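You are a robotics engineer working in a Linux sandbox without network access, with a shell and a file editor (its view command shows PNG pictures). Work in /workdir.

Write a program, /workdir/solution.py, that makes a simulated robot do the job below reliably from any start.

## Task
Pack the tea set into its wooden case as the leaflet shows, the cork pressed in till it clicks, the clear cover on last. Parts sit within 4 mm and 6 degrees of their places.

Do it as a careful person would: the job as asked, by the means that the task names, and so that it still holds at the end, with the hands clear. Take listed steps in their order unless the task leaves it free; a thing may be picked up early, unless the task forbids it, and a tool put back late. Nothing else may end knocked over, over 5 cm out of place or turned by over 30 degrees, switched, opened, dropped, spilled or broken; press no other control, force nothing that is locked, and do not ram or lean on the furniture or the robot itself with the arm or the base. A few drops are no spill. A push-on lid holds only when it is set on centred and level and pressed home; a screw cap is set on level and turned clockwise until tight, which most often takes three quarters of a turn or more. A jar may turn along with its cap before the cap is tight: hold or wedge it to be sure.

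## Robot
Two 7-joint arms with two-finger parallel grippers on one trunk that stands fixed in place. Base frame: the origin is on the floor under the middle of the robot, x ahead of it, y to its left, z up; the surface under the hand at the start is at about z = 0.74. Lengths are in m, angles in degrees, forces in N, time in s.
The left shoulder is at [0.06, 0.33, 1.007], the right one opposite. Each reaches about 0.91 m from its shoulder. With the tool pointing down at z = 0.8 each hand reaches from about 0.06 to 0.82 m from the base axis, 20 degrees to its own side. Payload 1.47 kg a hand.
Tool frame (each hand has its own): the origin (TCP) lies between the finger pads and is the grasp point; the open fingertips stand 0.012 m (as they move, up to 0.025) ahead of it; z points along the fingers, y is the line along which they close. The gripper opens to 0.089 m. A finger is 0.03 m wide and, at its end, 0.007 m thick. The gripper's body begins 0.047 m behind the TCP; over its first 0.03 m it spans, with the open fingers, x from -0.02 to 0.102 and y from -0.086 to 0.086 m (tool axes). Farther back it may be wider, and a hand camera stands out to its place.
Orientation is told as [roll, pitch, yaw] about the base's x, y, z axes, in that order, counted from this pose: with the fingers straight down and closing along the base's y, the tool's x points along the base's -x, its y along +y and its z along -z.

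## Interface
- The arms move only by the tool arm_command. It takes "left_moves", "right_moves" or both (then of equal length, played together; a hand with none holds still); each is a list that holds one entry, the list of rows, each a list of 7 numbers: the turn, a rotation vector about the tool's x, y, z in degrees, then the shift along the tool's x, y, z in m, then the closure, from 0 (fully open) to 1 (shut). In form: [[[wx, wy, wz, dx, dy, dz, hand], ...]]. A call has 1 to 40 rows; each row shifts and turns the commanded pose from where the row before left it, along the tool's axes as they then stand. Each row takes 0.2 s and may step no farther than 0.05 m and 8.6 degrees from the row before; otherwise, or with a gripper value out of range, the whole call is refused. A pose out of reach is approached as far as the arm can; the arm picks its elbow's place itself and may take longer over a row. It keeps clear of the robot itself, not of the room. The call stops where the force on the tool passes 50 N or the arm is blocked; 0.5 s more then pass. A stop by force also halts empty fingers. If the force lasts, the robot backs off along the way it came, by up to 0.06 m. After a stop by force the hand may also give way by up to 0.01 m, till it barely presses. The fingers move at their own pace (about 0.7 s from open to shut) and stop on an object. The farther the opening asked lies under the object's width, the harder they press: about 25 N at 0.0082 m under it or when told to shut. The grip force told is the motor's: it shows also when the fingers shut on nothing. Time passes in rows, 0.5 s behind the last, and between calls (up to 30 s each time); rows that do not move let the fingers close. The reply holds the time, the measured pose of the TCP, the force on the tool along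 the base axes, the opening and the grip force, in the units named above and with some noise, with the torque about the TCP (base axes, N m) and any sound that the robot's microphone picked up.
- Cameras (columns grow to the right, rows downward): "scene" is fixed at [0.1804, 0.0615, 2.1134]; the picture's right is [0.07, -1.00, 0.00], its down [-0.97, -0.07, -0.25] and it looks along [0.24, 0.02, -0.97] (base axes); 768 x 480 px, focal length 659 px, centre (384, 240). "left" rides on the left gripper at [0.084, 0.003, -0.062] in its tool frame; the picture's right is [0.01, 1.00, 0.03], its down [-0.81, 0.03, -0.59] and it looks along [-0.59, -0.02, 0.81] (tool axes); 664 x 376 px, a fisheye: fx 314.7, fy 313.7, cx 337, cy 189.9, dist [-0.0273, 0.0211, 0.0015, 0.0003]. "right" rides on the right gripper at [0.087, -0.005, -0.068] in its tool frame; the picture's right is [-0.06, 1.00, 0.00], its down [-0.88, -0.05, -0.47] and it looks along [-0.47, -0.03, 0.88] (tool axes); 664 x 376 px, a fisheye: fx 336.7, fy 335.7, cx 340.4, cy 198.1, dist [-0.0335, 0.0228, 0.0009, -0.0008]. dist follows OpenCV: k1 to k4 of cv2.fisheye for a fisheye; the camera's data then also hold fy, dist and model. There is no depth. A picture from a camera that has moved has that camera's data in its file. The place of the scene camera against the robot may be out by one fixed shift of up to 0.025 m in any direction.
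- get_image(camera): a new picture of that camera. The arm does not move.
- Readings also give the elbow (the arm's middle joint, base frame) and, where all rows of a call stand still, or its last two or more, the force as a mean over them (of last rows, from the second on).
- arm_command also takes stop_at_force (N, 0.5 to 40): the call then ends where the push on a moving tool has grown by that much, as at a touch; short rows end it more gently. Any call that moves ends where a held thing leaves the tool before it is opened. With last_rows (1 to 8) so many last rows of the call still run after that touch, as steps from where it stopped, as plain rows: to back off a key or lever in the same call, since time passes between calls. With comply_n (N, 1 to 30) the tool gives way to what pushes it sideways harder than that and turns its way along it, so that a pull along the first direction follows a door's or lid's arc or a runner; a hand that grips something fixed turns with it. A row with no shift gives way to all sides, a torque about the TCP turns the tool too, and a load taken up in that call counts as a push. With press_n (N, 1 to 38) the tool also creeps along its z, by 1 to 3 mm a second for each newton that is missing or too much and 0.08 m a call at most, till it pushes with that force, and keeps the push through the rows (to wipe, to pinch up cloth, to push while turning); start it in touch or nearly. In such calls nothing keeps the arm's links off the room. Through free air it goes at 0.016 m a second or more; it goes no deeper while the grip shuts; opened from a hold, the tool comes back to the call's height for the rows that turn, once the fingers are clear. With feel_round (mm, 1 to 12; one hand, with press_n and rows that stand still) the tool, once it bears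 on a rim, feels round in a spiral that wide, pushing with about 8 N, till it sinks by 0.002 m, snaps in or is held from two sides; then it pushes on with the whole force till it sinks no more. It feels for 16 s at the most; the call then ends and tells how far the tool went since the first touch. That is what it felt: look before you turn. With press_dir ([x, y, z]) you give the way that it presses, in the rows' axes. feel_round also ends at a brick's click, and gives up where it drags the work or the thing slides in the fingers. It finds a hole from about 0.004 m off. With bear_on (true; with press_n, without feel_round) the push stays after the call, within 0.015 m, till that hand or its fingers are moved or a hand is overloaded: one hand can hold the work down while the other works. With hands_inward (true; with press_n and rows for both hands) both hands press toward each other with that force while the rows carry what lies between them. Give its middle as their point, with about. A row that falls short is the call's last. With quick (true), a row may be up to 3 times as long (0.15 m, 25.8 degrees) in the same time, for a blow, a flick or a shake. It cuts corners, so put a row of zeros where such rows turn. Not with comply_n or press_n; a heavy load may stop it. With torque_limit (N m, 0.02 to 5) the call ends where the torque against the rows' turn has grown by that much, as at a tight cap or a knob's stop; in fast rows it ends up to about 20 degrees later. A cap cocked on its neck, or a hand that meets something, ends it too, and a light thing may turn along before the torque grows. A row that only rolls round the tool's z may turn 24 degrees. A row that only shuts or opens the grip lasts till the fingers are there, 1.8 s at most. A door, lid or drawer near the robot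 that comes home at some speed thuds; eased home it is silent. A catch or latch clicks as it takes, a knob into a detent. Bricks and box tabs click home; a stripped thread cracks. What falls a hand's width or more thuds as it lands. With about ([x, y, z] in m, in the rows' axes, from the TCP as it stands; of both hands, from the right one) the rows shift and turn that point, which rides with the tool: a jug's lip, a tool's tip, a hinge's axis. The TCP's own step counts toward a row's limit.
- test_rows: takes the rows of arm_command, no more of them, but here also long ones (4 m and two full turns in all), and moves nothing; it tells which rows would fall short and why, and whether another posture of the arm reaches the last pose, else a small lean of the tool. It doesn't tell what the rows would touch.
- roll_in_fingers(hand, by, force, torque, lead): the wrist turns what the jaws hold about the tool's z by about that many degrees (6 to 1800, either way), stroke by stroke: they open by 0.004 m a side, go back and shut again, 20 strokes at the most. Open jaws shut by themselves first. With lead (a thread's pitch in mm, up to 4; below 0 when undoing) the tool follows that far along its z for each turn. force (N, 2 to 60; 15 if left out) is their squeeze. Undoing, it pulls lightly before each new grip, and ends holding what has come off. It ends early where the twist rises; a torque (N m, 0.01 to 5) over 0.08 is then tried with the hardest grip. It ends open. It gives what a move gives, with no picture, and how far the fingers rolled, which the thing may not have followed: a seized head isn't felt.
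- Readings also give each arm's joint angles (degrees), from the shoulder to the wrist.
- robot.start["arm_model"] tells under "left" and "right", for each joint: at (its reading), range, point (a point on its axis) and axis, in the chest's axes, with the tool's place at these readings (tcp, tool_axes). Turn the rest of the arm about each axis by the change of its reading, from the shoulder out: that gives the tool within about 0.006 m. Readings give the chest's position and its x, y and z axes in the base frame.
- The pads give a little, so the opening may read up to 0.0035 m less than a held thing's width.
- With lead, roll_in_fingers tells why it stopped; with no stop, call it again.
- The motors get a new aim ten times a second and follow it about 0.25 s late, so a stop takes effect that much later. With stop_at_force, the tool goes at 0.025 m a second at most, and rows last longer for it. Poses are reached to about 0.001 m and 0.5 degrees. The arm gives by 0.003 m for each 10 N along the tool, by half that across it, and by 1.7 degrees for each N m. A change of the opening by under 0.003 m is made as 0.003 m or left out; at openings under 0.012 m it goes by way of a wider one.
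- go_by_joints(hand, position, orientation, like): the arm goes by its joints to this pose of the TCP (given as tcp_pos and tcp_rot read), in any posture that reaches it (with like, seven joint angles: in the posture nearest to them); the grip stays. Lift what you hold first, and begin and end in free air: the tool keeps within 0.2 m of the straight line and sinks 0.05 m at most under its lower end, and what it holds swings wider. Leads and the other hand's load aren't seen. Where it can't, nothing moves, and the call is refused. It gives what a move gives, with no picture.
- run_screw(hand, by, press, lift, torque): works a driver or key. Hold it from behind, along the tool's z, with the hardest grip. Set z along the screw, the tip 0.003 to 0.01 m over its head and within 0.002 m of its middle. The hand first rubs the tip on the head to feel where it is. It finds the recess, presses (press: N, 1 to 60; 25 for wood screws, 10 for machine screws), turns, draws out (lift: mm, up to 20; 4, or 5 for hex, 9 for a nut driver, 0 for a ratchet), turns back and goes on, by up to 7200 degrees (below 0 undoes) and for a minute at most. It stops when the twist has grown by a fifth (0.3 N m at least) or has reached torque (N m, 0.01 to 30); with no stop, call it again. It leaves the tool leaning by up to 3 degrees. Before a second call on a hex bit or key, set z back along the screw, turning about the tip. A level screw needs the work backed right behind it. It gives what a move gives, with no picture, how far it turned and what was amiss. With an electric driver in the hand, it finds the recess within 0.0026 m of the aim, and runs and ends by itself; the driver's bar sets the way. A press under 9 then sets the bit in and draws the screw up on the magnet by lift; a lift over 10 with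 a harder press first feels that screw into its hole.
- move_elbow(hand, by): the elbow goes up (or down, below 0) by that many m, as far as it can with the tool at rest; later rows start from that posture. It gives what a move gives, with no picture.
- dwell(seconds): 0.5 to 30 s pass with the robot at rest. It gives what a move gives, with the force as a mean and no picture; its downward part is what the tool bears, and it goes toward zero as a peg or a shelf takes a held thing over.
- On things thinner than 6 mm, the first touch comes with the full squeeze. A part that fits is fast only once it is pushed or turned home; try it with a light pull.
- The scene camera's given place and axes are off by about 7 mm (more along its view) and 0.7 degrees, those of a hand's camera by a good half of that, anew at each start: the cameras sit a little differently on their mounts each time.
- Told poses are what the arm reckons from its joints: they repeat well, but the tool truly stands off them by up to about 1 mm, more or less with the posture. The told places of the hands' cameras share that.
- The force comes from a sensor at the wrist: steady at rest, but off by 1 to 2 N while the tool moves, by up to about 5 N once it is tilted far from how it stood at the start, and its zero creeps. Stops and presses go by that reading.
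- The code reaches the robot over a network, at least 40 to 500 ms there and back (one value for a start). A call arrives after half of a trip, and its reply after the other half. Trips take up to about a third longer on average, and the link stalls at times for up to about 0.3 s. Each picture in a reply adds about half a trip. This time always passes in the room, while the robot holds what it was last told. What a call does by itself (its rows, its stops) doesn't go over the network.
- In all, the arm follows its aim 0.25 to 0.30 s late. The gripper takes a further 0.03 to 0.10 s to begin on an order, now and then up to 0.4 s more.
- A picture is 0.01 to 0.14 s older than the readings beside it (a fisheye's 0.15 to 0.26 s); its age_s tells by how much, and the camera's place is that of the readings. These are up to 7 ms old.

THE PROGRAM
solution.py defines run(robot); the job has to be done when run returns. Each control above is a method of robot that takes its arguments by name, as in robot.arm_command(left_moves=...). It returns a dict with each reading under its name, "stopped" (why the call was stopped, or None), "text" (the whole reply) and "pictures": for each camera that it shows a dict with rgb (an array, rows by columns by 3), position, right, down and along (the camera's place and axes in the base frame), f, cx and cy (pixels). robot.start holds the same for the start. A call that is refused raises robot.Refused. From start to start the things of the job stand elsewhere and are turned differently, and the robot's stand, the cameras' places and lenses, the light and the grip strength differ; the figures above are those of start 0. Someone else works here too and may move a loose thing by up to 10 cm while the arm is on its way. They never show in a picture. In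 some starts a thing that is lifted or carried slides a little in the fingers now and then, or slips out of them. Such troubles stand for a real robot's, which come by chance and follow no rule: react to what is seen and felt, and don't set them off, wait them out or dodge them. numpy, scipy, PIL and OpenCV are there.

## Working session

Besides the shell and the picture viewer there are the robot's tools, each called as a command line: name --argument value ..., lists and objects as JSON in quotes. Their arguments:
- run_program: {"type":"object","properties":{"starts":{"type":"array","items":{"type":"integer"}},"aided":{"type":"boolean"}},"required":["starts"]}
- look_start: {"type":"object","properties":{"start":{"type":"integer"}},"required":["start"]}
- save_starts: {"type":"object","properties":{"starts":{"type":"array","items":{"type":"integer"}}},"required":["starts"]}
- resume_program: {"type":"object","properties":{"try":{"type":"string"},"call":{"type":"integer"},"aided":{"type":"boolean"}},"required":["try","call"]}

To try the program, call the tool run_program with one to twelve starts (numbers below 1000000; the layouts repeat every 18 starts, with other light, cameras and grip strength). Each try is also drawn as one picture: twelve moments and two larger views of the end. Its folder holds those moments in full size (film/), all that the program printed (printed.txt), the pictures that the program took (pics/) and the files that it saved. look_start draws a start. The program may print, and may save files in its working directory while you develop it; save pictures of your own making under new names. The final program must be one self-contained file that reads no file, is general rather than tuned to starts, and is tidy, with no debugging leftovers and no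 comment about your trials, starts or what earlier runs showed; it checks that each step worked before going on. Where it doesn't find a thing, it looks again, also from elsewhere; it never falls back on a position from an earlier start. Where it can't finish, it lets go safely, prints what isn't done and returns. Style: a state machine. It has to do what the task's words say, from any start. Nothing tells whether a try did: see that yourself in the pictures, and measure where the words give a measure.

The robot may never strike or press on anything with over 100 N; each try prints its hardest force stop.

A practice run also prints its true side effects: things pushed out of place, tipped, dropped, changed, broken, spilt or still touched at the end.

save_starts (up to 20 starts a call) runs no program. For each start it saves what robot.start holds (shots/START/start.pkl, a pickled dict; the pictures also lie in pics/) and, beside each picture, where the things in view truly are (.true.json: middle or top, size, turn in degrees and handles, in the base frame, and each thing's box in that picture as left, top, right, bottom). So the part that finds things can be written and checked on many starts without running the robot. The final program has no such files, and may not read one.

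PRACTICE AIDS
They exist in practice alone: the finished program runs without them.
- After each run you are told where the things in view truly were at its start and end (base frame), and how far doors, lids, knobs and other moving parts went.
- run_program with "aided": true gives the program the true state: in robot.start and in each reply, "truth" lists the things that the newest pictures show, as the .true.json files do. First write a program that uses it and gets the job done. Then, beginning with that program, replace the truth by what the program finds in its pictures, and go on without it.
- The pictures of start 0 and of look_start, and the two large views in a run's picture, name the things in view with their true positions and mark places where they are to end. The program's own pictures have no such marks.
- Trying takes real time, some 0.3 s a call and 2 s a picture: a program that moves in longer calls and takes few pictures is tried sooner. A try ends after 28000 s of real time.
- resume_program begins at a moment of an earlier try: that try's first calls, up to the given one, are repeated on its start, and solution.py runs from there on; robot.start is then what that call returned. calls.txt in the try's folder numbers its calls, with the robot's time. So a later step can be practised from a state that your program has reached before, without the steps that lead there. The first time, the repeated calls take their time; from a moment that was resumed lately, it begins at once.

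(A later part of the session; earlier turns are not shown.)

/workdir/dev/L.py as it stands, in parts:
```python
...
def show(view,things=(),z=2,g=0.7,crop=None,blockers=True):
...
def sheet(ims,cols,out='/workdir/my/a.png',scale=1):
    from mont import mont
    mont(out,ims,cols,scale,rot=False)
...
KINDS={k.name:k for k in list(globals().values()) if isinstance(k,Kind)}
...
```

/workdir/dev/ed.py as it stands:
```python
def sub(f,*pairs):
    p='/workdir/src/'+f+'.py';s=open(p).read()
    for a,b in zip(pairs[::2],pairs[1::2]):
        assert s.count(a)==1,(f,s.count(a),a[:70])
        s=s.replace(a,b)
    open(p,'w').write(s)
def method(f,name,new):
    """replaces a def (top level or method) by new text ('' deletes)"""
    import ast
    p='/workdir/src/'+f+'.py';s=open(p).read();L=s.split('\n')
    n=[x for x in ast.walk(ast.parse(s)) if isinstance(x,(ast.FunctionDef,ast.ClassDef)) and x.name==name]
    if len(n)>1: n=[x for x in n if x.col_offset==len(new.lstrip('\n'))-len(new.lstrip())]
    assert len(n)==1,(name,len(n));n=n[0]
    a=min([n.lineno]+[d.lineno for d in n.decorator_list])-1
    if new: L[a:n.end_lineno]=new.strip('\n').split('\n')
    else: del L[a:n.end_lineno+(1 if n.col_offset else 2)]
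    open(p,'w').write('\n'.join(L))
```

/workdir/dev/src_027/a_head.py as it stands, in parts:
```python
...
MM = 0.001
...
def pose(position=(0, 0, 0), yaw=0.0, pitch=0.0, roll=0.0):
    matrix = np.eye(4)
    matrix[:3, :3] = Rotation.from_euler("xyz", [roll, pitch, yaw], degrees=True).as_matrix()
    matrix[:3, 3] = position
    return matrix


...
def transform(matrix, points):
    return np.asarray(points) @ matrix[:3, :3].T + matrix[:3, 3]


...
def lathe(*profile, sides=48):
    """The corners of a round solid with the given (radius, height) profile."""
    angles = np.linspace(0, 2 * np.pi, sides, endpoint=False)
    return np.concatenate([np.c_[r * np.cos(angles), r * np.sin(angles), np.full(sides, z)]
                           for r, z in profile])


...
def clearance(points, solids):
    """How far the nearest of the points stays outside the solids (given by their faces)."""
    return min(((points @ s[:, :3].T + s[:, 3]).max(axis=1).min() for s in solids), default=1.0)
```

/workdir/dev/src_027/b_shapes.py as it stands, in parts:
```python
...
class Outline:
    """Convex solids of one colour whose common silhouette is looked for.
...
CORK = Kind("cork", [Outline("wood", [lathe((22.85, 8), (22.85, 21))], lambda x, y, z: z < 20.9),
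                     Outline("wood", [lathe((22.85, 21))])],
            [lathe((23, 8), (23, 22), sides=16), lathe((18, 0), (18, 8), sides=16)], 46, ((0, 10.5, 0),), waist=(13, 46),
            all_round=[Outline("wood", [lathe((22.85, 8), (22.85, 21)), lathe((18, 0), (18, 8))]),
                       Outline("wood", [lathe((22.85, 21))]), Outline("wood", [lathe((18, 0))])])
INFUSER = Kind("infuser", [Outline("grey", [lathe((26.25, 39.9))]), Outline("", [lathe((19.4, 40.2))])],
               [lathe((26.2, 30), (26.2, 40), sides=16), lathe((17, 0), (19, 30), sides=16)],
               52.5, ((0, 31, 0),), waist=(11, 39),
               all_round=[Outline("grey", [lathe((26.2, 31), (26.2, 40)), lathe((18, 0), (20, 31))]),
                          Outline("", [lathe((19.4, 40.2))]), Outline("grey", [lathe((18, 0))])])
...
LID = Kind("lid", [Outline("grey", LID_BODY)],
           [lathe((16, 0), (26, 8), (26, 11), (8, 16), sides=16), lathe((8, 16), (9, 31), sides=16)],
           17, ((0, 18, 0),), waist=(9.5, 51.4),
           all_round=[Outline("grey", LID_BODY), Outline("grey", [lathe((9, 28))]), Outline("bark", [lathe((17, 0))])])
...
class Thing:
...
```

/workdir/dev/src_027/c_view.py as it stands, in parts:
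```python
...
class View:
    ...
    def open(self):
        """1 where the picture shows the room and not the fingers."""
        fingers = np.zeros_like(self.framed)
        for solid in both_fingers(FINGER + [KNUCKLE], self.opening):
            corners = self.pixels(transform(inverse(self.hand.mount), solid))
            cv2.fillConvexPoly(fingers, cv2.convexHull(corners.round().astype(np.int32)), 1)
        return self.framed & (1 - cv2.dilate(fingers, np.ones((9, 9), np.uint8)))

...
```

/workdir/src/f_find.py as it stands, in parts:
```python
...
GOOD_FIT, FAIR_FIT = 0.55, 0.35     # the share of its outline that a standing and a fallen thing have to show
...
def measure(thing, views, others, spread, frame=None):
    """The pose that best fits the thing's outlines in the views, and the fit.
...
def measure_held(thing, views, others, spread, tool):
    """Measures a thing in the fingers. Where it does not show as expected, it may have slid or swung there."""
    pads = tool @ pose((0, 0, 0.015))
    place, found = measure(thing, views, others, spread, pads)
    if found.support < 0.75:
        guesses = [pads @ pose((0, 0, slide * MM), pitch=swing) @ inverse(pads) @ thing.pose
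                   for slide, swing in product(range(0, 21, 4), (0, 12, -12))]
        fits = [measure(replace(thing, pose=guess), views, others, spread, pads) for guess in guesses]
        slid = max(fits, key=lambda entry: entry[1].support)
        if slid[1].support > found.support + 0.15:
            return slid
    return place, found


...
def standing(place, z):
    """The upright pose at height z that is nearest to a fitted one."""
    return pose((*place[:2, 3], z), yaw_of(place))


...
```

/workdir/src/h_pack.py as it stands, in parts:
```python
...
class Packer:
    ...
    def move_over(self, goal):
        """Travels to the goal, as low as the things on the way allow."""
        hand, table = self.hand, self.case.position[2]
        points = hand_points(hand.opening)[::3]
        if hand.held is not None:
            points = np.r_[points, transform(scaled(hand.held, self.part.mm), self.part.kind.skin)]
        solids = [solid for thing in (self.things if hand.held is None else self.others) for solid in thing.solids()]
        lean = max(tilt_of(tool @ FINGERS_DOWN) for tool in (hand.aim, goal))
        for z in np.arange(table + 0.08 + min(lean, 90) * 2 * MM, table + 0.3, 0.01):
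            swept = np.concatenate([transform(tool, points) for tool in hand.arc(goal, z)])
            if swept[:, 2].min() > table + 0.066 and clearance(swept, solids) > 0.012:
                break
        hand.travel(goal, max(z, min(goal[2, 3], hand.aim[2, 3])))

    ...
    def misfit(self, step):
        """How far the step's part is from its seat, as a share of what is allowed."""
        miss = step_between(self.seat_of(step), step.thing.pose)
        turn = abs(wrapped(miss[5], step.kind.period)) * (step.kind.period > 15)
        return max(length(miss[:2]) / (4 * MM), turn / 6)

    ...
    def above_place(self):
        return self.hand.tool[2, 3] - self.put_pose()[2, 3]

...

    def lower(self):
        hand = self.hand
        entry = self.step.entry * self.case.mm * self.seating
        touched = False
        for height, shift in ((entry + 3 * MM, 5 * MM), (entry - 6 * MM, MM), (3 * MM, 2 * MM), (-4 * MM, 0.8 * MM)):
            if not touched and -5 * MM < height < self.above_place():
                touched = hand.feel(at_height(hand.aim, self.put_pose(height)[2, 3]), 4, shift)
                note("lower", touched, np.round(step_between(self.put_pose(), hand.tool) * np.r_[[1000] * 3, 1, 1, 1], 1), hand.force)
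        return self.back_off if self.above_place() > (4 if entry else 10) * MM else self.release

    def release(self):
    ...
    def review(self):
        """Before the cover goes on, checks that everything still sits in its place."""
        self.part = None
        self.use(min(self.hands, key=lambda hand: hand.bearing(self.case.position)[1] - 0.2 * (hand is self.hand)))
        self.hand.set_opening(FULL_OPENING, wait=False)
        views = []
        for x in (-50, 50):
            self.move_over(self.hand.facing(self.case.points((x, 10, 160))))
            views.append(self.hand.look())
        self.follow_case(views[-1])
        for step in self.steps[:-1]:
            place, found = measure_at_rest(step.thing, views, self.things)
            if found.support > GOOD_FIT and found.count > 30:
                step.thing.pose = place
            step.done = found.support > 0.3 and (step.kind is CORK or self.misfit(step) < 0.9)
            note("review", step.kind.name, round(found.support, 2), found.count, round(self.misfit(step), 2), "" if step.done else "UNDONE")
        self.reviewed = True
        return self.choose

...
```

```bash
cd /workdir/dev; cat > e3.py <<'EOF'
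from ed import *
sub('f_find','if found.support < 0.75:\n        guesses','if found.support < 0.85:\n        guesses','found.support + 0.15','found.support + 0.08')
sub('h_pack','''((entry + 3 * MM, 5 * MM), (entry - 6 * MM, MM)''','''((entry + 3 * MM, 3 * MM), (entry - 6 * MM, MM)''',
'''        return self.back_off if self.above_place() > (4 if entry else 10) * MM else self.release
''','''        leeway = 4 if entry else 10 if self.tries < 2 else 21
        return self.back_off if self.above_place() > leeway * MM else self.release
''',
'''    def lower(self):
''','''    def lower(self):
        """Feels for the seat. A part that has slid in the fingers meets it early, on every try."""
''',
'clearance(swept, solids) > 0.012','clearance(swept, solids) > 0.02',
'''            if found.support > GOOD_FIT and found.count > 30:
                step.thing.pose = place
            step.done = found.support > 0.3 and (step.kind is CORK or self.misfit(step) < 0.9)
''','''            if found.support > GOOD_FIT and found.count > 20:
                step.thing.pose = place
            covered = any(other.on is step.kind for other in self.steps)
            step.done = covered or found.support > 0.3 and (step.kind is CORK or self.misfit(step) < 0.9)
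''')
EOF
python3 e3.py; cat t36.py t37.py t38.py; cat fin.py; python3 fin.py 027; python3 fin.py 025
```

```text
"""placing errors by kind, tool axes: held belief error, tool miss at touch, true offset after release, check error, later drift"""
from lg import *
from collections import defaultdict
D=defaultdict(list)
for d in sorted(sum([glob.glob('/workdir/runs/'+p+'*/log.pkl') for p in sys.argv[1].split(',')],[])):
    s,log=pickle.load(open(d,'rb'));truth=None;cur={};rows=[];last={}
    for e in log:
        if 'truth' in e:
            truth=e['truth']
            if 'review' in e['stack']: last=truth
        if 'side' in e and 't' in e and e['call']!='get_image':
            r,p,y=e[e['side']+'_tcp_rot'];tool=pose(e[e['side']+'_tcp_pos'],y,p,r)@FINGERS_DOWN
        if e['call']!='note' or e.get('part') is None: continue
        x=e['text'];k,P,mm=e['world'][e['part']];K=KINDS[k]
        if K.grip_turn>15: continue
        v=[float(u) for u in re.findall(r'-?\d+\.?\d*',x)]
        if x.startswith('held'): cur['h']=truth_err(K,P,mm,truth,tool)
        if x.startswith('lower'): cur['l']=v[:3];cur['tool']=tool
        if x.startswith('state check'): cur['goal']=P
        if x.startswith('check [') and cur.get('h') is not None:
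            g=truth_err(K,cur['goal'],mm,truth,cur['tool']);c=truth_err(K,P,mm,truth,cur['tool'])
            if g is not None: rows.append((K,P,mm,cur['tool'],np.r_[cur['h'][:2],cur['l'],-g[:2],c[:2]]))
    for i,(K,P,mm,tool,v) in enumerate(rows):
        z=truth_err(K,P,mm,last,tool)
        D[K.name].append(np.r_[v,(np.nan,np.nan) if z is None or (i+1<len(rows) and length((rows[i+1][1]-P)[:3,3])<.01) else v[-2:]-z[:2]])
print('        held x,y | miss x,y,z | true off x,y | check err x,y | drift x,y')
for k,v in D.items(): v=np.array(v);print('%-8s'%k,len(v),'  '.join('%.1f±%.1f'%a for a in zip(np.nanmean(v,0),np.nanstd(v,0))))
from lg import *
from collections import defaultdict
D=defaultdict(list);B=defaultdict(list);RV=defaultdict(list)
for d in sorted(sum([glob.glob('/workdir/runs/'+p+'*/log.pkl') for p in sys.argv[1].split(',')],[])):
    s,log=pickle.load(open(d,'rb'));truth=None;first=False
    for e in log:
        truth=e.get('truth',truth)
        if 'side' in e and 't' in e and e['call']!='get_image':
            r,p,y=e[e['side']+'_tcp_rot'];tool=pose(e[e['side']+'_tcp_pos'],y,p,r)@FINGERS_DOWN
        if e['call']!='note' or 'world' not in e: continue
        x=e['text'];v=[float(u) for u in re.findall(r'-?\d+\.?\d*',x)];w=x.split()
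        if w[0]=='review' and w[1] not in('short','cup','long'):
            k,P,mm=[a for a in e['world'] if a[0]==w[1]][0];E=truth_err(KINDS[k],P,mm,truth,tool)
            if E is not None: RV[k].append(np.r_[v[:2],E[:2]])
        if e.get('part') is None: continue
        k,P,mm=e['world'][e['part']];K=KINDS[k]
        if K.grip_turn>15: continue
        if w[0]=='locate': loc=truth_err(K,P,mm,truth,tool)
        if w[0]=='grip': first=True
        if w[0]=='held' and first:
            first=False;E=truth_err(K,P,mm,truth,tool)
            if E is not None and loc is not None and v[6]>.55: D[k].append(np.r_[loc[[0,2]],v[0],v[2],v[4],v[6],E[[0,2,4,5]]])
        if w[0]=='target' and w[1]!='case':
            k,P,mm=[a for a in e['world'] if a[0]==w[1]][0];E=truth_err(KINDS[k],P,mm,truth,tool)
            if E is not None: B[k].append(np.r_[v[3:5],E[:2]])
for t,Q in (('loc x,z | delta x,z,pitch,sup | err x,z,tilt believed,true',D),('below: sup n x y',B),('review: sup n x y',RV)):
    print(t)
    for k,v in Q.items(): v=np.array(v);print('%-8s'%k,len(v),'  '.join('%.1f±%.1f'%a for a in zip(np.nanmean(v,0),np.nanstd(v,0))))
"""collect locate / held / check views of all kinds with truth"""
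from lg import *
def job(d):
    o=[];r=played(d.split('/')[-1]);N=list(notes(d));first=False
    for i,(n,t,x,err,name,e) in enumerate(N):
        w=x.split()[0]
        if w=='grip': first=True
        if w not in('locate','held','check') or err is None or 'fallen' in x or (w=='held' and not first): continue
        if w=='held': first=False
        K=KINDS[name]
        if w!='held' and K not in (LID,INFUSER): continue
        v=r.view(n);del v.shot;v.hand=copy(v.hand);v.hand.robot=None;k,P,mm=e['world'][e['part']]
        c=transform(P,(0,0,K.height/2*mm))-e['world'][0][1][:3,:3]@err[:3]/1000
        u=r.view(n-1) if K in DIVIDERS else v
        o.append((r.n,n,w,name,v,P,mm,c,[a for j,a in enumerate(e['world']) if j!=e['part']],u.tool,u.opening))
    return o
R=sum(map(job,[d[:-8] for d in sorted(glob.glob('/workdir/runs/02[57]*/log.pkl'))]),[]);pickle.dump(R,open('../my/parts.pkl','wb'));print(len(R))
"""python3 dev/fin.py RUNGLOB : last true poses against the seats (aided runs)"""
from L import *
for d in sorted(glob.glob('/workdir/runs/'+sys.argv[1]+'*')):
    if not os.path.exists(d+'/log.pkl'): continue
    s,log=pickle.load(open(d+'/log.pkl','rb'));mm=true_scale(int(d.split('start')[-1]));T={}
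    for e in log:
        new={}
        for a in e.get('truth') or []: new.setdefault(a['name'],[]).append(a)
        for k,v in new.items():
            if len(v)>=len(T.get(k,[])): T[k]=v
    c=T['tea set case'][0];C=pose((*c['centre'][:2],c['foot_top_z'][0]),c['yaw']);o=[]
    for st in leaflet_steps():
        E=[(transform(inverse(C),a['centre'])*1000-(np.array(st.seat)+(0,0,st.kind.height/2))*mm,a) for k,v in T.items() if NAMES.get(k) is st.kind for a in v]
        e,a=min(E,key=lambda x:length(x[0]))
        o.append('%s %.0f,%.0f,%.0f'%(st.kind.name[:3],*e)+('/t%d'%a['tilt'] if a['tilt']>1 else '')+('/y%d'%wrapped(a['yaw']-c['yaw']) if st.kind is FROG else '')+('!!' if length(e[:2])>3.3 else ''))
    print(d.split('start')[-1],' '.join(o).replace('-0','0'))
59 lon 0,1,1 sho 0,1,1 sho 0,0,1 cad -1,2,1 fro 0,0,0/y1 mug 1,1,1 cor -1,2,-1 inf -1,0,2 lid -2,1,1 cup 0,0,2 cup 0,1,2 cup -1,1,2 cov 2,2,1
70 lon 0,0,1 sho 0,0,1 sho 0,0,1/t2 cad 1,-1,0 fro -1,1,0/y-2 mug 0,0,0 cor 1,-1,-1 inf 1,-1,0 lid 1,-2,0 cup 0,0,0 cup 0,1,0 cup 2,0,0 cov -1,1,0
71 lon 0,1,1 sho 0,1,1 sho 0,0,1 cad 3,-2,1 fro -1,1,1/y0 mug -1,-1,1 cor 3,-2,-1 inf 1,0,1 lid 2,0,1 cup 1,1,1 cup 0,0,1 cup -1,0,1 cov -1,1,1
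74 lon 0,1,0 sho 0,0,0 sho 0,1,0 cad 1,2,1 fro 2,1,1/y-2 mug 0,2,1 cor 1,2,-1 inf 0,1,1 lid 0,2,1 cup 0,0,1 cup 1,1,1 cup 0,1,1 cov 1,1,1
38 lon 0,0,0 sho 0,-1,0 sho 0,0,0 cad 0,3,1!! fro 2,0,1/y-1 mug 0,0,1 cor 0,3,-1!! inf 0,0,1 lid -2,0,1 cup 0,-1,1 cup -1,1,1 cup 1,-1,1 cov 1,1,1
42 lon -1,0,1 sho 0,0,1 sho 0,-1,1 cad 1,0,0 fro -1,0,0/y-1 mug 0,0,0 cor 1,0,-2 inf -1,-1,0 lid -1,-2,0 cup 0,0,1 cup 0,1,1 cup -1,0,1 cov -1,0,1
43 lon 0,1,1 sho 0,0,1 sho 0,1,1 cad 1,0,1 fro 2,1,0/y-4 mug 1,1,1 cor 1,0,-1 inf 2,1,1 lid 1,0,0 cup 0,1,1 cup 0,0,1 cup 0,0,1 cov 1,1,0
44 lon -1,0,1 sho 1,0,1 sho 0,1,1 cad -1,-2,1 fro 0,0,1/y1 mug 0,1,1 cor -1,-2,-2 inf 1,0,1 lid 2,-1,1 cup -1,-1,1 cup 0,0,1 cup -2,-1,1 cov -1,0,1
45 lon 0,1,1 sho 0,0,1 sho 0,0,1 cad 0,0,0 fro -1,0,0/y3 mug -1,0,0 cor 0,0,-1 inf -2,-1,1 lid -1,-2,1 cup 0,0,1 cup 0,0,1 cup 0,0,1 cov -1,-1,1
46 lon 0,1,1 sho 0,1,1 sho 1,1,1 cad 1,0,1 fro 0,0,1/y-1 mug 0,1,1 cor 1,0,-1 inf 1,-1,1 lid 1,-1,0 cup 0,0,2 cup 0,0,2 cup 0,-1,2 cov 0,0,1
47 lon 0,0,0 sho 1,0,0 sho 0,0,0 cad 2,1,0 fro 1,0,0/y-2 mug 0,-1,0 cor 2,1,-1 inf 0,0,1 lid -1,-1,1 cup 0,-2,1 cup 0,-1,1 cup -1,0,1 cov 1,0,1
48 lon 0,0,0 sho 0,0,0 sho -1,0,0 cad -2,-1,1 fro -2,0,0/y5 mug -1,1,1 cor -2,-1,-1 inf -1,1,1 lid -2,1,0 cup 0,-1,1 cup -1,-1,1 cup -1,0,1 cov 0,1,1
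49 lon 0,0,0 sho 0,0,0/t2 sho 1,1,0 cad 0,-1,0 fro -1,1,-1/y-1 mug 0,0,0 cor 0,-1,-1 inf 1,0,1 lid 2,-1,0 cup 0,0,0 cup 1,1,0 cup 0,1,0 cov 0,1,0
50 lon -1,-1,1 sho 0,0,1 sho 0,0,1 cad -2,-1,0 fro 0,0,0/y-1 mug -1,-1,0 cor -2,-1,-1 inf -2,0,0 lid -2,-1,1 cup 0,2,1 cup 0,1,1 cup -1,0,1 cov 0,1,1
```

```bash
cd /workdir/dev; python3 t36.py 025,027; python3 t37.py 025,027; cat t32.py; python3 lg.py 027_start71 "" 130 260 | grep -v "^[0-9]* target case" | cut -c1-150 | head -60
```

```text
        held x,y | miss x,y,z | true off x,y | check err x,y | drift x,y
caddy    15 -0.2±0.9  -0.1±0.4  -0.1±0.3  -0.1±0.3  -0.2±0.9  -0.1±1.0  0.1±0.5  0.0±0.5  0.0±0.7  0.2±1.3  0.6±1.1
frog     15 0.1±0.7  0.1±0.5  0.3±0.4  -0.1±0.4  -1.0±0.9  0.4±0.8  -0.1±1.2  -0.4±0.6  0.2±0.6  0.0±0.1  0.1±0.2
mug      14 0.5±0.9  -0.0±0.5  0.3±0.3  -0.1±0.4  -0.9±0.8  -0.1±0.8  0.0±0.8  0.1±0.5  -0.2±0.6  0.1±0.2  -0.1±0.3
cork     14 0.5±0.5  0.0±0.5  0.3±0.4  0.0±0.4  -0.7±0.3  -0.2±0.5  -0.1±0.7  0.0±0.6  0.2±0.8  -0.3±0.4  0.1±0.6
infuser  14 -0.7±0.5  0.0±0.6  0.3±0.4  -0.1±0.4  -0.9±0.3  1.0±0.6  -0.1±0.8  -0.7±0.6  -0.0±0.6  -0.7±0.8  0.1±0.8
lid      14 1.1±0.6  -0.1±0.6  0.2±0.4  0.0±0.3  -1.0±0.5  -0.9±0.7  0.2±0.6  -0.0±0.5  0.0±0.6  0.0±0.0  0.0±0.0
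cup      44 0.2±0.6  0.0±0.6  0.1±0.4  -0.1±0.4  -0.6±0.6  -0.1±0.8  -0.1±0.8  -0.2±0.6  0.1±0.6  0.0±0.0  0.0±0.0
loc x,z | delta x,z,pitch,sup | err x,z,tilt believed,true
caddy    15 0.2±0.4  -0.6±0.6  -0.2±0.6  0.3±0.8  0.3±0.5  0.9±0.1  -0.0±0.8  -0.1±0.9  0.5±0.3  0.0±0.0
frog     15 -0.0±0.7  -0.9±0.4  0.1±0.4  -0.1±0.4  -0.9±0.5  0.7±0.1  -0.0±0.6  -0.9±0.8  1.0±0.5  0.3±0.6
mug      14 0.3±0.5  -0.5±0.6  0.0±0.3  0.2±1.5  -0.1±0.3  0.9±0.0  0.2±0.6  -0.8±0.8  0.3±0.2  0.1±0.3
cork     14 -0.1±0.8  -0.7±0.4  0.1±0.4  -0.5±0.3  -0.4±0.2  0.9±0.1  0.3±0.6  -0.9±0.6  0.5±0.2  0.1±0.3
infuser  14 -0.3±0.7  -0.4±0.5  -0.3±0.4  0.1±0.3  -0.2±0.2  1.0±0.0  -0.5±0.7  -0.6±0.5  0.3±0.2  0.0±0.0
lid      14 0.5±0.5  -0.8±0.5  0.2±0.4  -0.3±0.6  0.6±0.6  0.9±0.0  1.1±0.5  -0.9±0.6  0.9±0.6  0.2±0.4
cup      43 -0.0±0.5  -0.3±0.7  0.3±0.5  -0.2±0.4  0.4±0.4  0.9±0.1  0.4±0.6  -0.3±0.6  0.5±0.3  0.4±0.9
below: sup n x y
caddy    28 0.8±0.1  60.6±10.1  -0.2±0.6  0.2±0.8
mug      28 0.9±0.1  61.3±5.6  -0.1±0.7  -0.2±0.4
infuser  28 0.9±0.1  65.6±12.0  -0.8±0.5  0.1±0.7
review: sup n x y
caddy    16 0.7±0.1  26.0±5.2  0.2±1.1  0.3±0.5
frog     16 0.8±0.1  124.9±23.6  0.3±0.6  -0.1±0.7
mug      16 0.9±0.1  23.2±4.2  0.1±0.7  0.2±0.7
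cork     16 0.9±0.0  142.4±13.5  0.9±0.6  0.1±0.6
infuser  16 0.8±0.2  11.1±8.3  -0.3±0.7  0.0±0.7
lid      16 0.9±0.0  122.5±19.2  0.0±0.5  -0.1±0.5
from lg import *
for d in sorted(sum([glob.glob('/workdir/runs/'+p+'*/log.pkl') for p in sys.argv[1].split(',')],[])):
    s,log=pickle.load(open(d,'rb'));o=[];tag='';P=[];mm=true_scale(int(d.split('start')[-1][:-8]));c=None
    for e in log:
        if e['call']=='note':
            x=e['text']
            if x.startswith('state'): tag=x[6:]
            if x.startswith('push '): P.append([float(v) for v in re.findall(r'-?\d+\.?\d*',x)])
            if x.startswith('pushed'): o.append('PUSH n%d F%s tool%s'%(len(P),np.round(P[-2][6:9]) if len(P)>1 else '',np.round(np.array(P[-1][3:5])-P[0][3:5],1)));P=[]
        elif e['call']=='get_image' and tag.strip() in('check caddy','check cork','aim infuser','review'):
            A={a['name']:a for a in e['truth']};c=A.get('tea set case',c)
            if 'small red caddy' in A and (not o or o[-1][:8]!=tag[:8]):
                o.append(tag[:8]+str((transform(inverse(pose(c['centre'],c['yaw'])),A['small red caddy']['centre'])[:2]*1000-np.array([67,33.5])*mm).round(1)))
    print(d.split('/')[-2][1:].replace('_start',':'),re.sub(r'\s+',' ',' '.join(o[:5])).replace('check ','').replace('aim infu','').replace('[ ','['))
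== 027_start71
130 grip 5.2 [0.3 0.1 0.5]  
135 held [0.5 0 0.2 0 0.1 0 ] 0.98 61  ERR -0.0 -0.2 0.1 0.2 0.3 0.0
135 held [0 0 0 0 0 -0.] 0.98 61  ERR -0.0 -0.2 0.1 0.2 0.3 0.0
138 held [0.1 0 0.3 0 -0.1 0 ] 0.98 60  ERR 0.2 0.2 0.1 0.2 0.2 0.0
138 held [0 0 0 0 0 -0.] 0.98 60  ERR 0.2 0.2 0.1 0.2 0.2 0.0
144 lower True [2.7 -0.4 -0.2 0 -0.1 0 ] [-0.6 0.5 1.2]  
148 check [0.4 -0.5 0.4 0 0 0.2] 0.88 197  ERR 0.3 -0.8 -0.2 0.2 0.0 0.0
148 plan caddy 1.4  
156 grip 47.6 [0 0.1 0.1]  
159 held [0.2 0.1 -0.2 0 1.1 0 ] 0.95 73  ERR 0.0 1.4 0.8 0.0 1.0 0.0
161 held [0.4 -0.1 -0.3 0 0.3 0 ] 0.79 62  ERR -0.5 1.0 0.6 0.0 0.4 1.0
165 lower True [-0.2 0.6 -1.6 0 -0.1 0.3] [0.1 0.2 0.3]  
168 check [-1.4 -1.7 0.2 0 0 0 ] 0.75 67  ERR 1.1 0.8 -0.0 0.0 0.0 0.0
168 MISFIT 0.5525536218628442 caddy 
168 plan caddy 2.3  
175 grip 47.6 [-0.1 0.4 0.1]  
178 held [0.1 0.1 -0.8 0 1.2 0 ] 0.96 74  ERR -0.3 1.3 0.4 0.0 1.2 0.0
180 held [0.3 -0.1 -0.2 0 0.3 0 ] 0.82 63  ERR -0.5 0.8 0.8 0.0 0.7 1.0
184 lower True [-0.3 -0.4 -1.4 -0.1 0.1 -0.1] [0.2 0 0.4]  
187 check [-2. -0.8 0.2 0 0 0 ] 0.67 61  ERR 1.2 1.1 -0.0 0.0 0.0 0.0
187 plan frog 2.9  
194 grip 33.8 [0.2 -0.4 0.2]  
197 held [-0.4 -0.1 0.2 0 0 0 ] 0.69 55  ERR 0.8 0.5 0.8 0.2 0.1 0.0
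199 held [-0.2 -0.1 0.2 0 -0.6 0 ] 0.54 43  ERR 0.4 0.5 1.0 0.2 0.1 0.0
202 lower True [0.6 0.4 -0.5 0 -0.1 -0.2] [0.2 0.1 0.1]  
205 check [-0.3 0.7 0.1 0 0 0.8] 0.78 85  ERR 0.0 1.2 0.3 1.0 0.0 0.0
205 plan mug 2.4  
212 grip 53.7 [0.2 0 0 ]  
215 held [0.6 0.1 -1.5 0 0.5 0 ] 0.92 84  ERR 0.5 1.1 1.9 0.0 0.7 0.0
217 held [-0.2 0 0.2 0 0 0 ] 0.89 83  ERR 0.4 0.9 1.7 0.0 0.1 0.0
221 lower True [-0.3 -0.4 -1.8 0 0.2 0.2] [0.4 -0.1 0.5]  
224 check [-1.4 0.3 0.2 0 0 0 ] 0.87 75  ERR 0.4 0.8 0.1 0.0 0.0 0.0
224 plan cork 1.3  
231 grip 45.8 [0 0.1 0.4]  
234 target caddy [0 0.1 0.1] 0.81 56  ERR 1.3 1.0 -0.0 0.0 0.0 0.0
234 held [-1. 0 -0.6 0 0.1 0 ] 0.8 66  ERR 0.5 0.7 0.7 0.0 0.1 0.0
236 target caddy [0.7 -0.5 0 ] 0.69 49  ERR 1.3 0.2 -0.0 0.0 0.0 0.0
236 held [0.5 0 -0.4 0 -0.2 0 ] 0.78 65  ERR -0.0 1.0 1.6 0.0 0.1 0.0
240 lower True [0.4 0.3 -1.3 0 -0.1 -0.1] [0.1 0 0.7]  
243 check [-0.4 -0.7 0 0 0 0 ] 0.81 78  ERR 1.2 1.7 0.7 0.0 0.0 0.0
247 push [-1. -0.4 -3. ] [499.1 -136.4 842.3] [-0.4 -0.1 5.6] False  
248 push [-2.1 -0.9 -6. ] [498.8 -136.3 842.2] [0.8 -0.1 9.4] False  
249 push [-2.8 -1.4 -9. ] [499. -136.4 842. ] [-1. 0 15.] False  
250 push [-4.2 -1.8 -12. ] [499. -136.4 841.9] [-0.5 -0.2 19.6] False  
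251 push [-5.4 -2.3 -15. ] [499.1 -136.5 842. ] [-0.3 -0.4 22.9] False  
252 push [-6.5 -2.9 -18. ] [498.8 -136.4 841.7] [0.3 -0.4 27. ] False  
253 push [-7.4 -3.5 -21. ] [498.6 -136.6 840.7] [-1.9 -0.5 32.5] True  
254 pushed [499. -136.4 841.9] [0 0.2 -0.1] True  
255 plan infuser 2.4  
```

```bash
cd /workdir/dev; sed -i 's/if w!=.held. and K not in (LID,INFUSER): continue/if K not in (LID,INFUSER,CORK): continue/' t38.py && python3 t38.py && cat > t39.py <<'EOF'
from lg import *
R=pickle.load(open('../my/parts.pkl','rb'))
def ev(K,kind):
    o={}
    for s,n,w,name,v,P,mm,c,W,tool,op in R:
        if name!=K.name: continue
        others=[Thing(KINDS[a],p,m) for a,p,m in W]
        case=others[0]
        P0=standing(P,P[2,3])
        th=Thing(kind,P0,mm)
        if w=='held': p,f=measure(th,[v],others,(1.5,.3,1,.1,2.4,.2),v.tool@pose((0,0,.015)))
        else: p,f=measure(th,[v],others,(1.5,1.5,.3,0,0,0))
        e=(transform(p,(0,0,K.height/2*mm))-c)@v.tool[:3,:3]/MM
        o.setdefault(w,[]).append(np.r_[e[0],e[2],f.x[4],f.support])
    return ' | '.join(w+' '+' '.join('%.2f'%a for a in np.mean(v,0))+' sd %.2f'%np.std(v,0)[0] for w,v in o.items())
if __name__=='__main__':
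    print(ev(LID,LID));print(ev(INFUSER,INFUSER));print(ev(CORK,CORK))
    ims=[]
    for K in (LID,INFUSER):
        for w0 in ('held','check'):
            for s,n,w,name,v,P,mm,c,W,tool,op in [a for a in R if a[3]==K.name and a[2]==w0][:3]:
                ims.append(show(v,[Thing(K,P,mm)],z=2 if w=='held' else 3,crop=(420,360)))
    sheet(ims,3)
EOF
python3 t39.py
```

```text
168
locate 0.28 -0.99 0.00 0.94 sd 0.53 | held 1.16 -0.96 0.56 0.94 sd 0.56 | check -0.03 -0.37 0.00 0.92 sd 0.55
locate -0.27 -0.47 0.00 0.97 sd 0.74 | held -0.57 -0.57 -0.22 1.00 sd 0.66 | check -0.70 -0.12 0.00 0.96 sd 0.60
locate -0.12 -0.80 -0.00 0.95 sd 0.83 | held 0.38 -0.91 -0.40 0.91 sd 0.58 | check 0.04 -0.84 -0.00 0.88 sd 0.57
```

View /workdir/my/a.png

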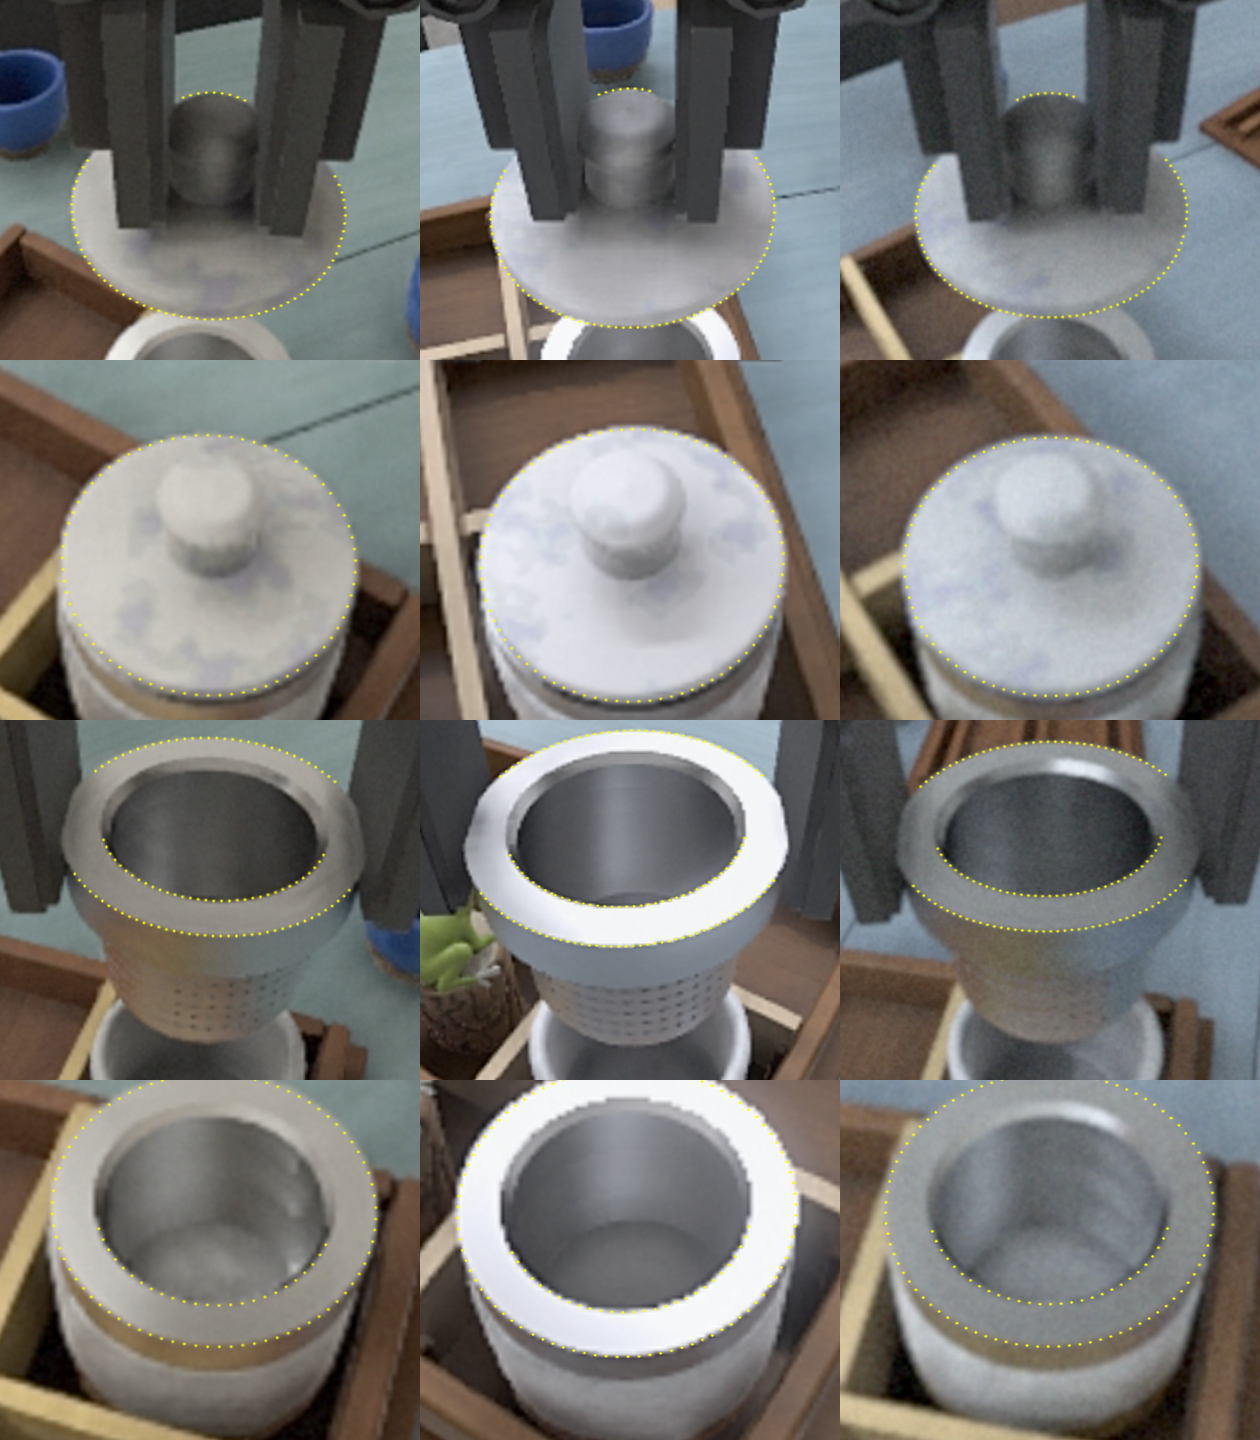

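```bash
cd /workdir/dev; cat > t42.py <<'EOF'
from t39 import *
for r,z0,z1,k in ((26,8.2,11.2,31),(26,7.5,10.5,31),(26,7,10.5,31),(26,8.2,11.2,30),(26,7.5,11.2,30),(25.9,7.5,11.2,30),(26,7.5,11.2,32),(25.7,7.2,11.2,31)):
    B=[lathe((r,z0),(r,z1),(8,16)),lathe((7,15),(7,24)),lathe((7,23),(9,26),(9,k-2),(5,k))]
    print(r,z0,z1,k,ev(LID,replace(LID,outlines=[Outline('grey',B)])))
for r,z,ri,zi in ((26.25,40.6,19.4,40.9),(26,39.9,19.2,40.2),(26,40.4,19.2,40.7),(26.1,40.6,19.3,40.9)):
    print(r,z,ri,zi,ev(INFUSER,replace(INFUSER,outlines=[Outline("grey", [lathe((r, z))]), Outline("", [lathe((ri, zi))])])))
EOF
python3 t42.py
```

```text
26 8.2 11.2 31 locate -0.06 -0.55 -0.00 0.91 sd 0.48 | held 0.32 -0.18 0.34 0.95 sd 0.55 | check -0.14 -0.06 -0.00 0.92 sd 0.56
26 7.5 10.5 31 locate -0.33 -0.75 -0.00 0.91 sd 0.49 | held 0.25 -0.74 0.35 0.87 sd 0.55 | check -0.45 -0.21 0.00 0.92 sd 0.57
26 7 10.5 31 locate -0.49 -0.69 -0.00 0.90 sd 0.48 | held 0.09 -0.92 0.83 0.87 sd 0.55 | check -0.45 -0.21 0.00 0.98 sd 0.55
26 8.2 11.2 30 locate -0.05 -0.56 -0.00 0.91 sd 0.48 | held 0.55 -0.75 -0.20 0.94 sd 0.55 | check -0.14 -0.06 -0.00 0.92 sd 0.56
26 7.5 11.2 30 locate -0.27 -0.51 -0.00 0.89 sd 0.47 | held 0.21 -0.67 0.70 0.96 sd 0.55 | check -0.29 0.02 -0.00 0.90 sd 0.56
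25.9 7.5 11.2 30 locate -0.16 -0.62 -0.00 0.91 sd 0.48 | held 0.48 -0.90 0.84 0.95 sd 0.54 | check -0.26 -0.08 -0.00 0.91 sd 0.56
26 7.5 11.2 32 locate -0.27 -0.50 -0.00 0.87 sd 0.47 | held 0.14 -0.51 0.92 0.87 sd 0.56 | check -0.29 0.02 -0.00 0.90 sd 0.56
25.7 7.2 11.2 31 locate -0.05 -0.83 -0.00 0.91 sd 0.49 | held 0.75 -1.08 1.55 0.88 sd 0.56 | check -0.20 -0.27 0.00 0.91 sd 0.55
26.25 40.6 19.4 40.9 locate -0.08 -0.10 -0.00 0.97 sd 0.72 | held -0.43 0.01 -0.13 1.00 sd 0.67 | check -0.46 0.08 0.00 0.96 sd 0.60
26 39.9 19.2 40.2 locate 0.22 -0.97 0.00 0.97 sd 0.75 | held 0.03 -1.11 -0.38 1.00 sd 0.65 | check -0.43 -0.18 0.00 0.83 sd 0.61
26 40.4 19.2 40.7 locate 0.37 -0.75 0.00 0.97 sd 0.73 | held 0.13 -0.70 -0.31 1.00 sd 0.65 | check -0.21 -0.20 0.00 0.92 sd 0.60
26.1 40.6 19.3 40.9 locate 0.22 -0.43 0.00 0.97 sd 0.72 | held -0.08 -0.31 -0.22 1.00 sd 0.66 | check -0.25 -0.13 0.00 0.96 sd 0.59
```

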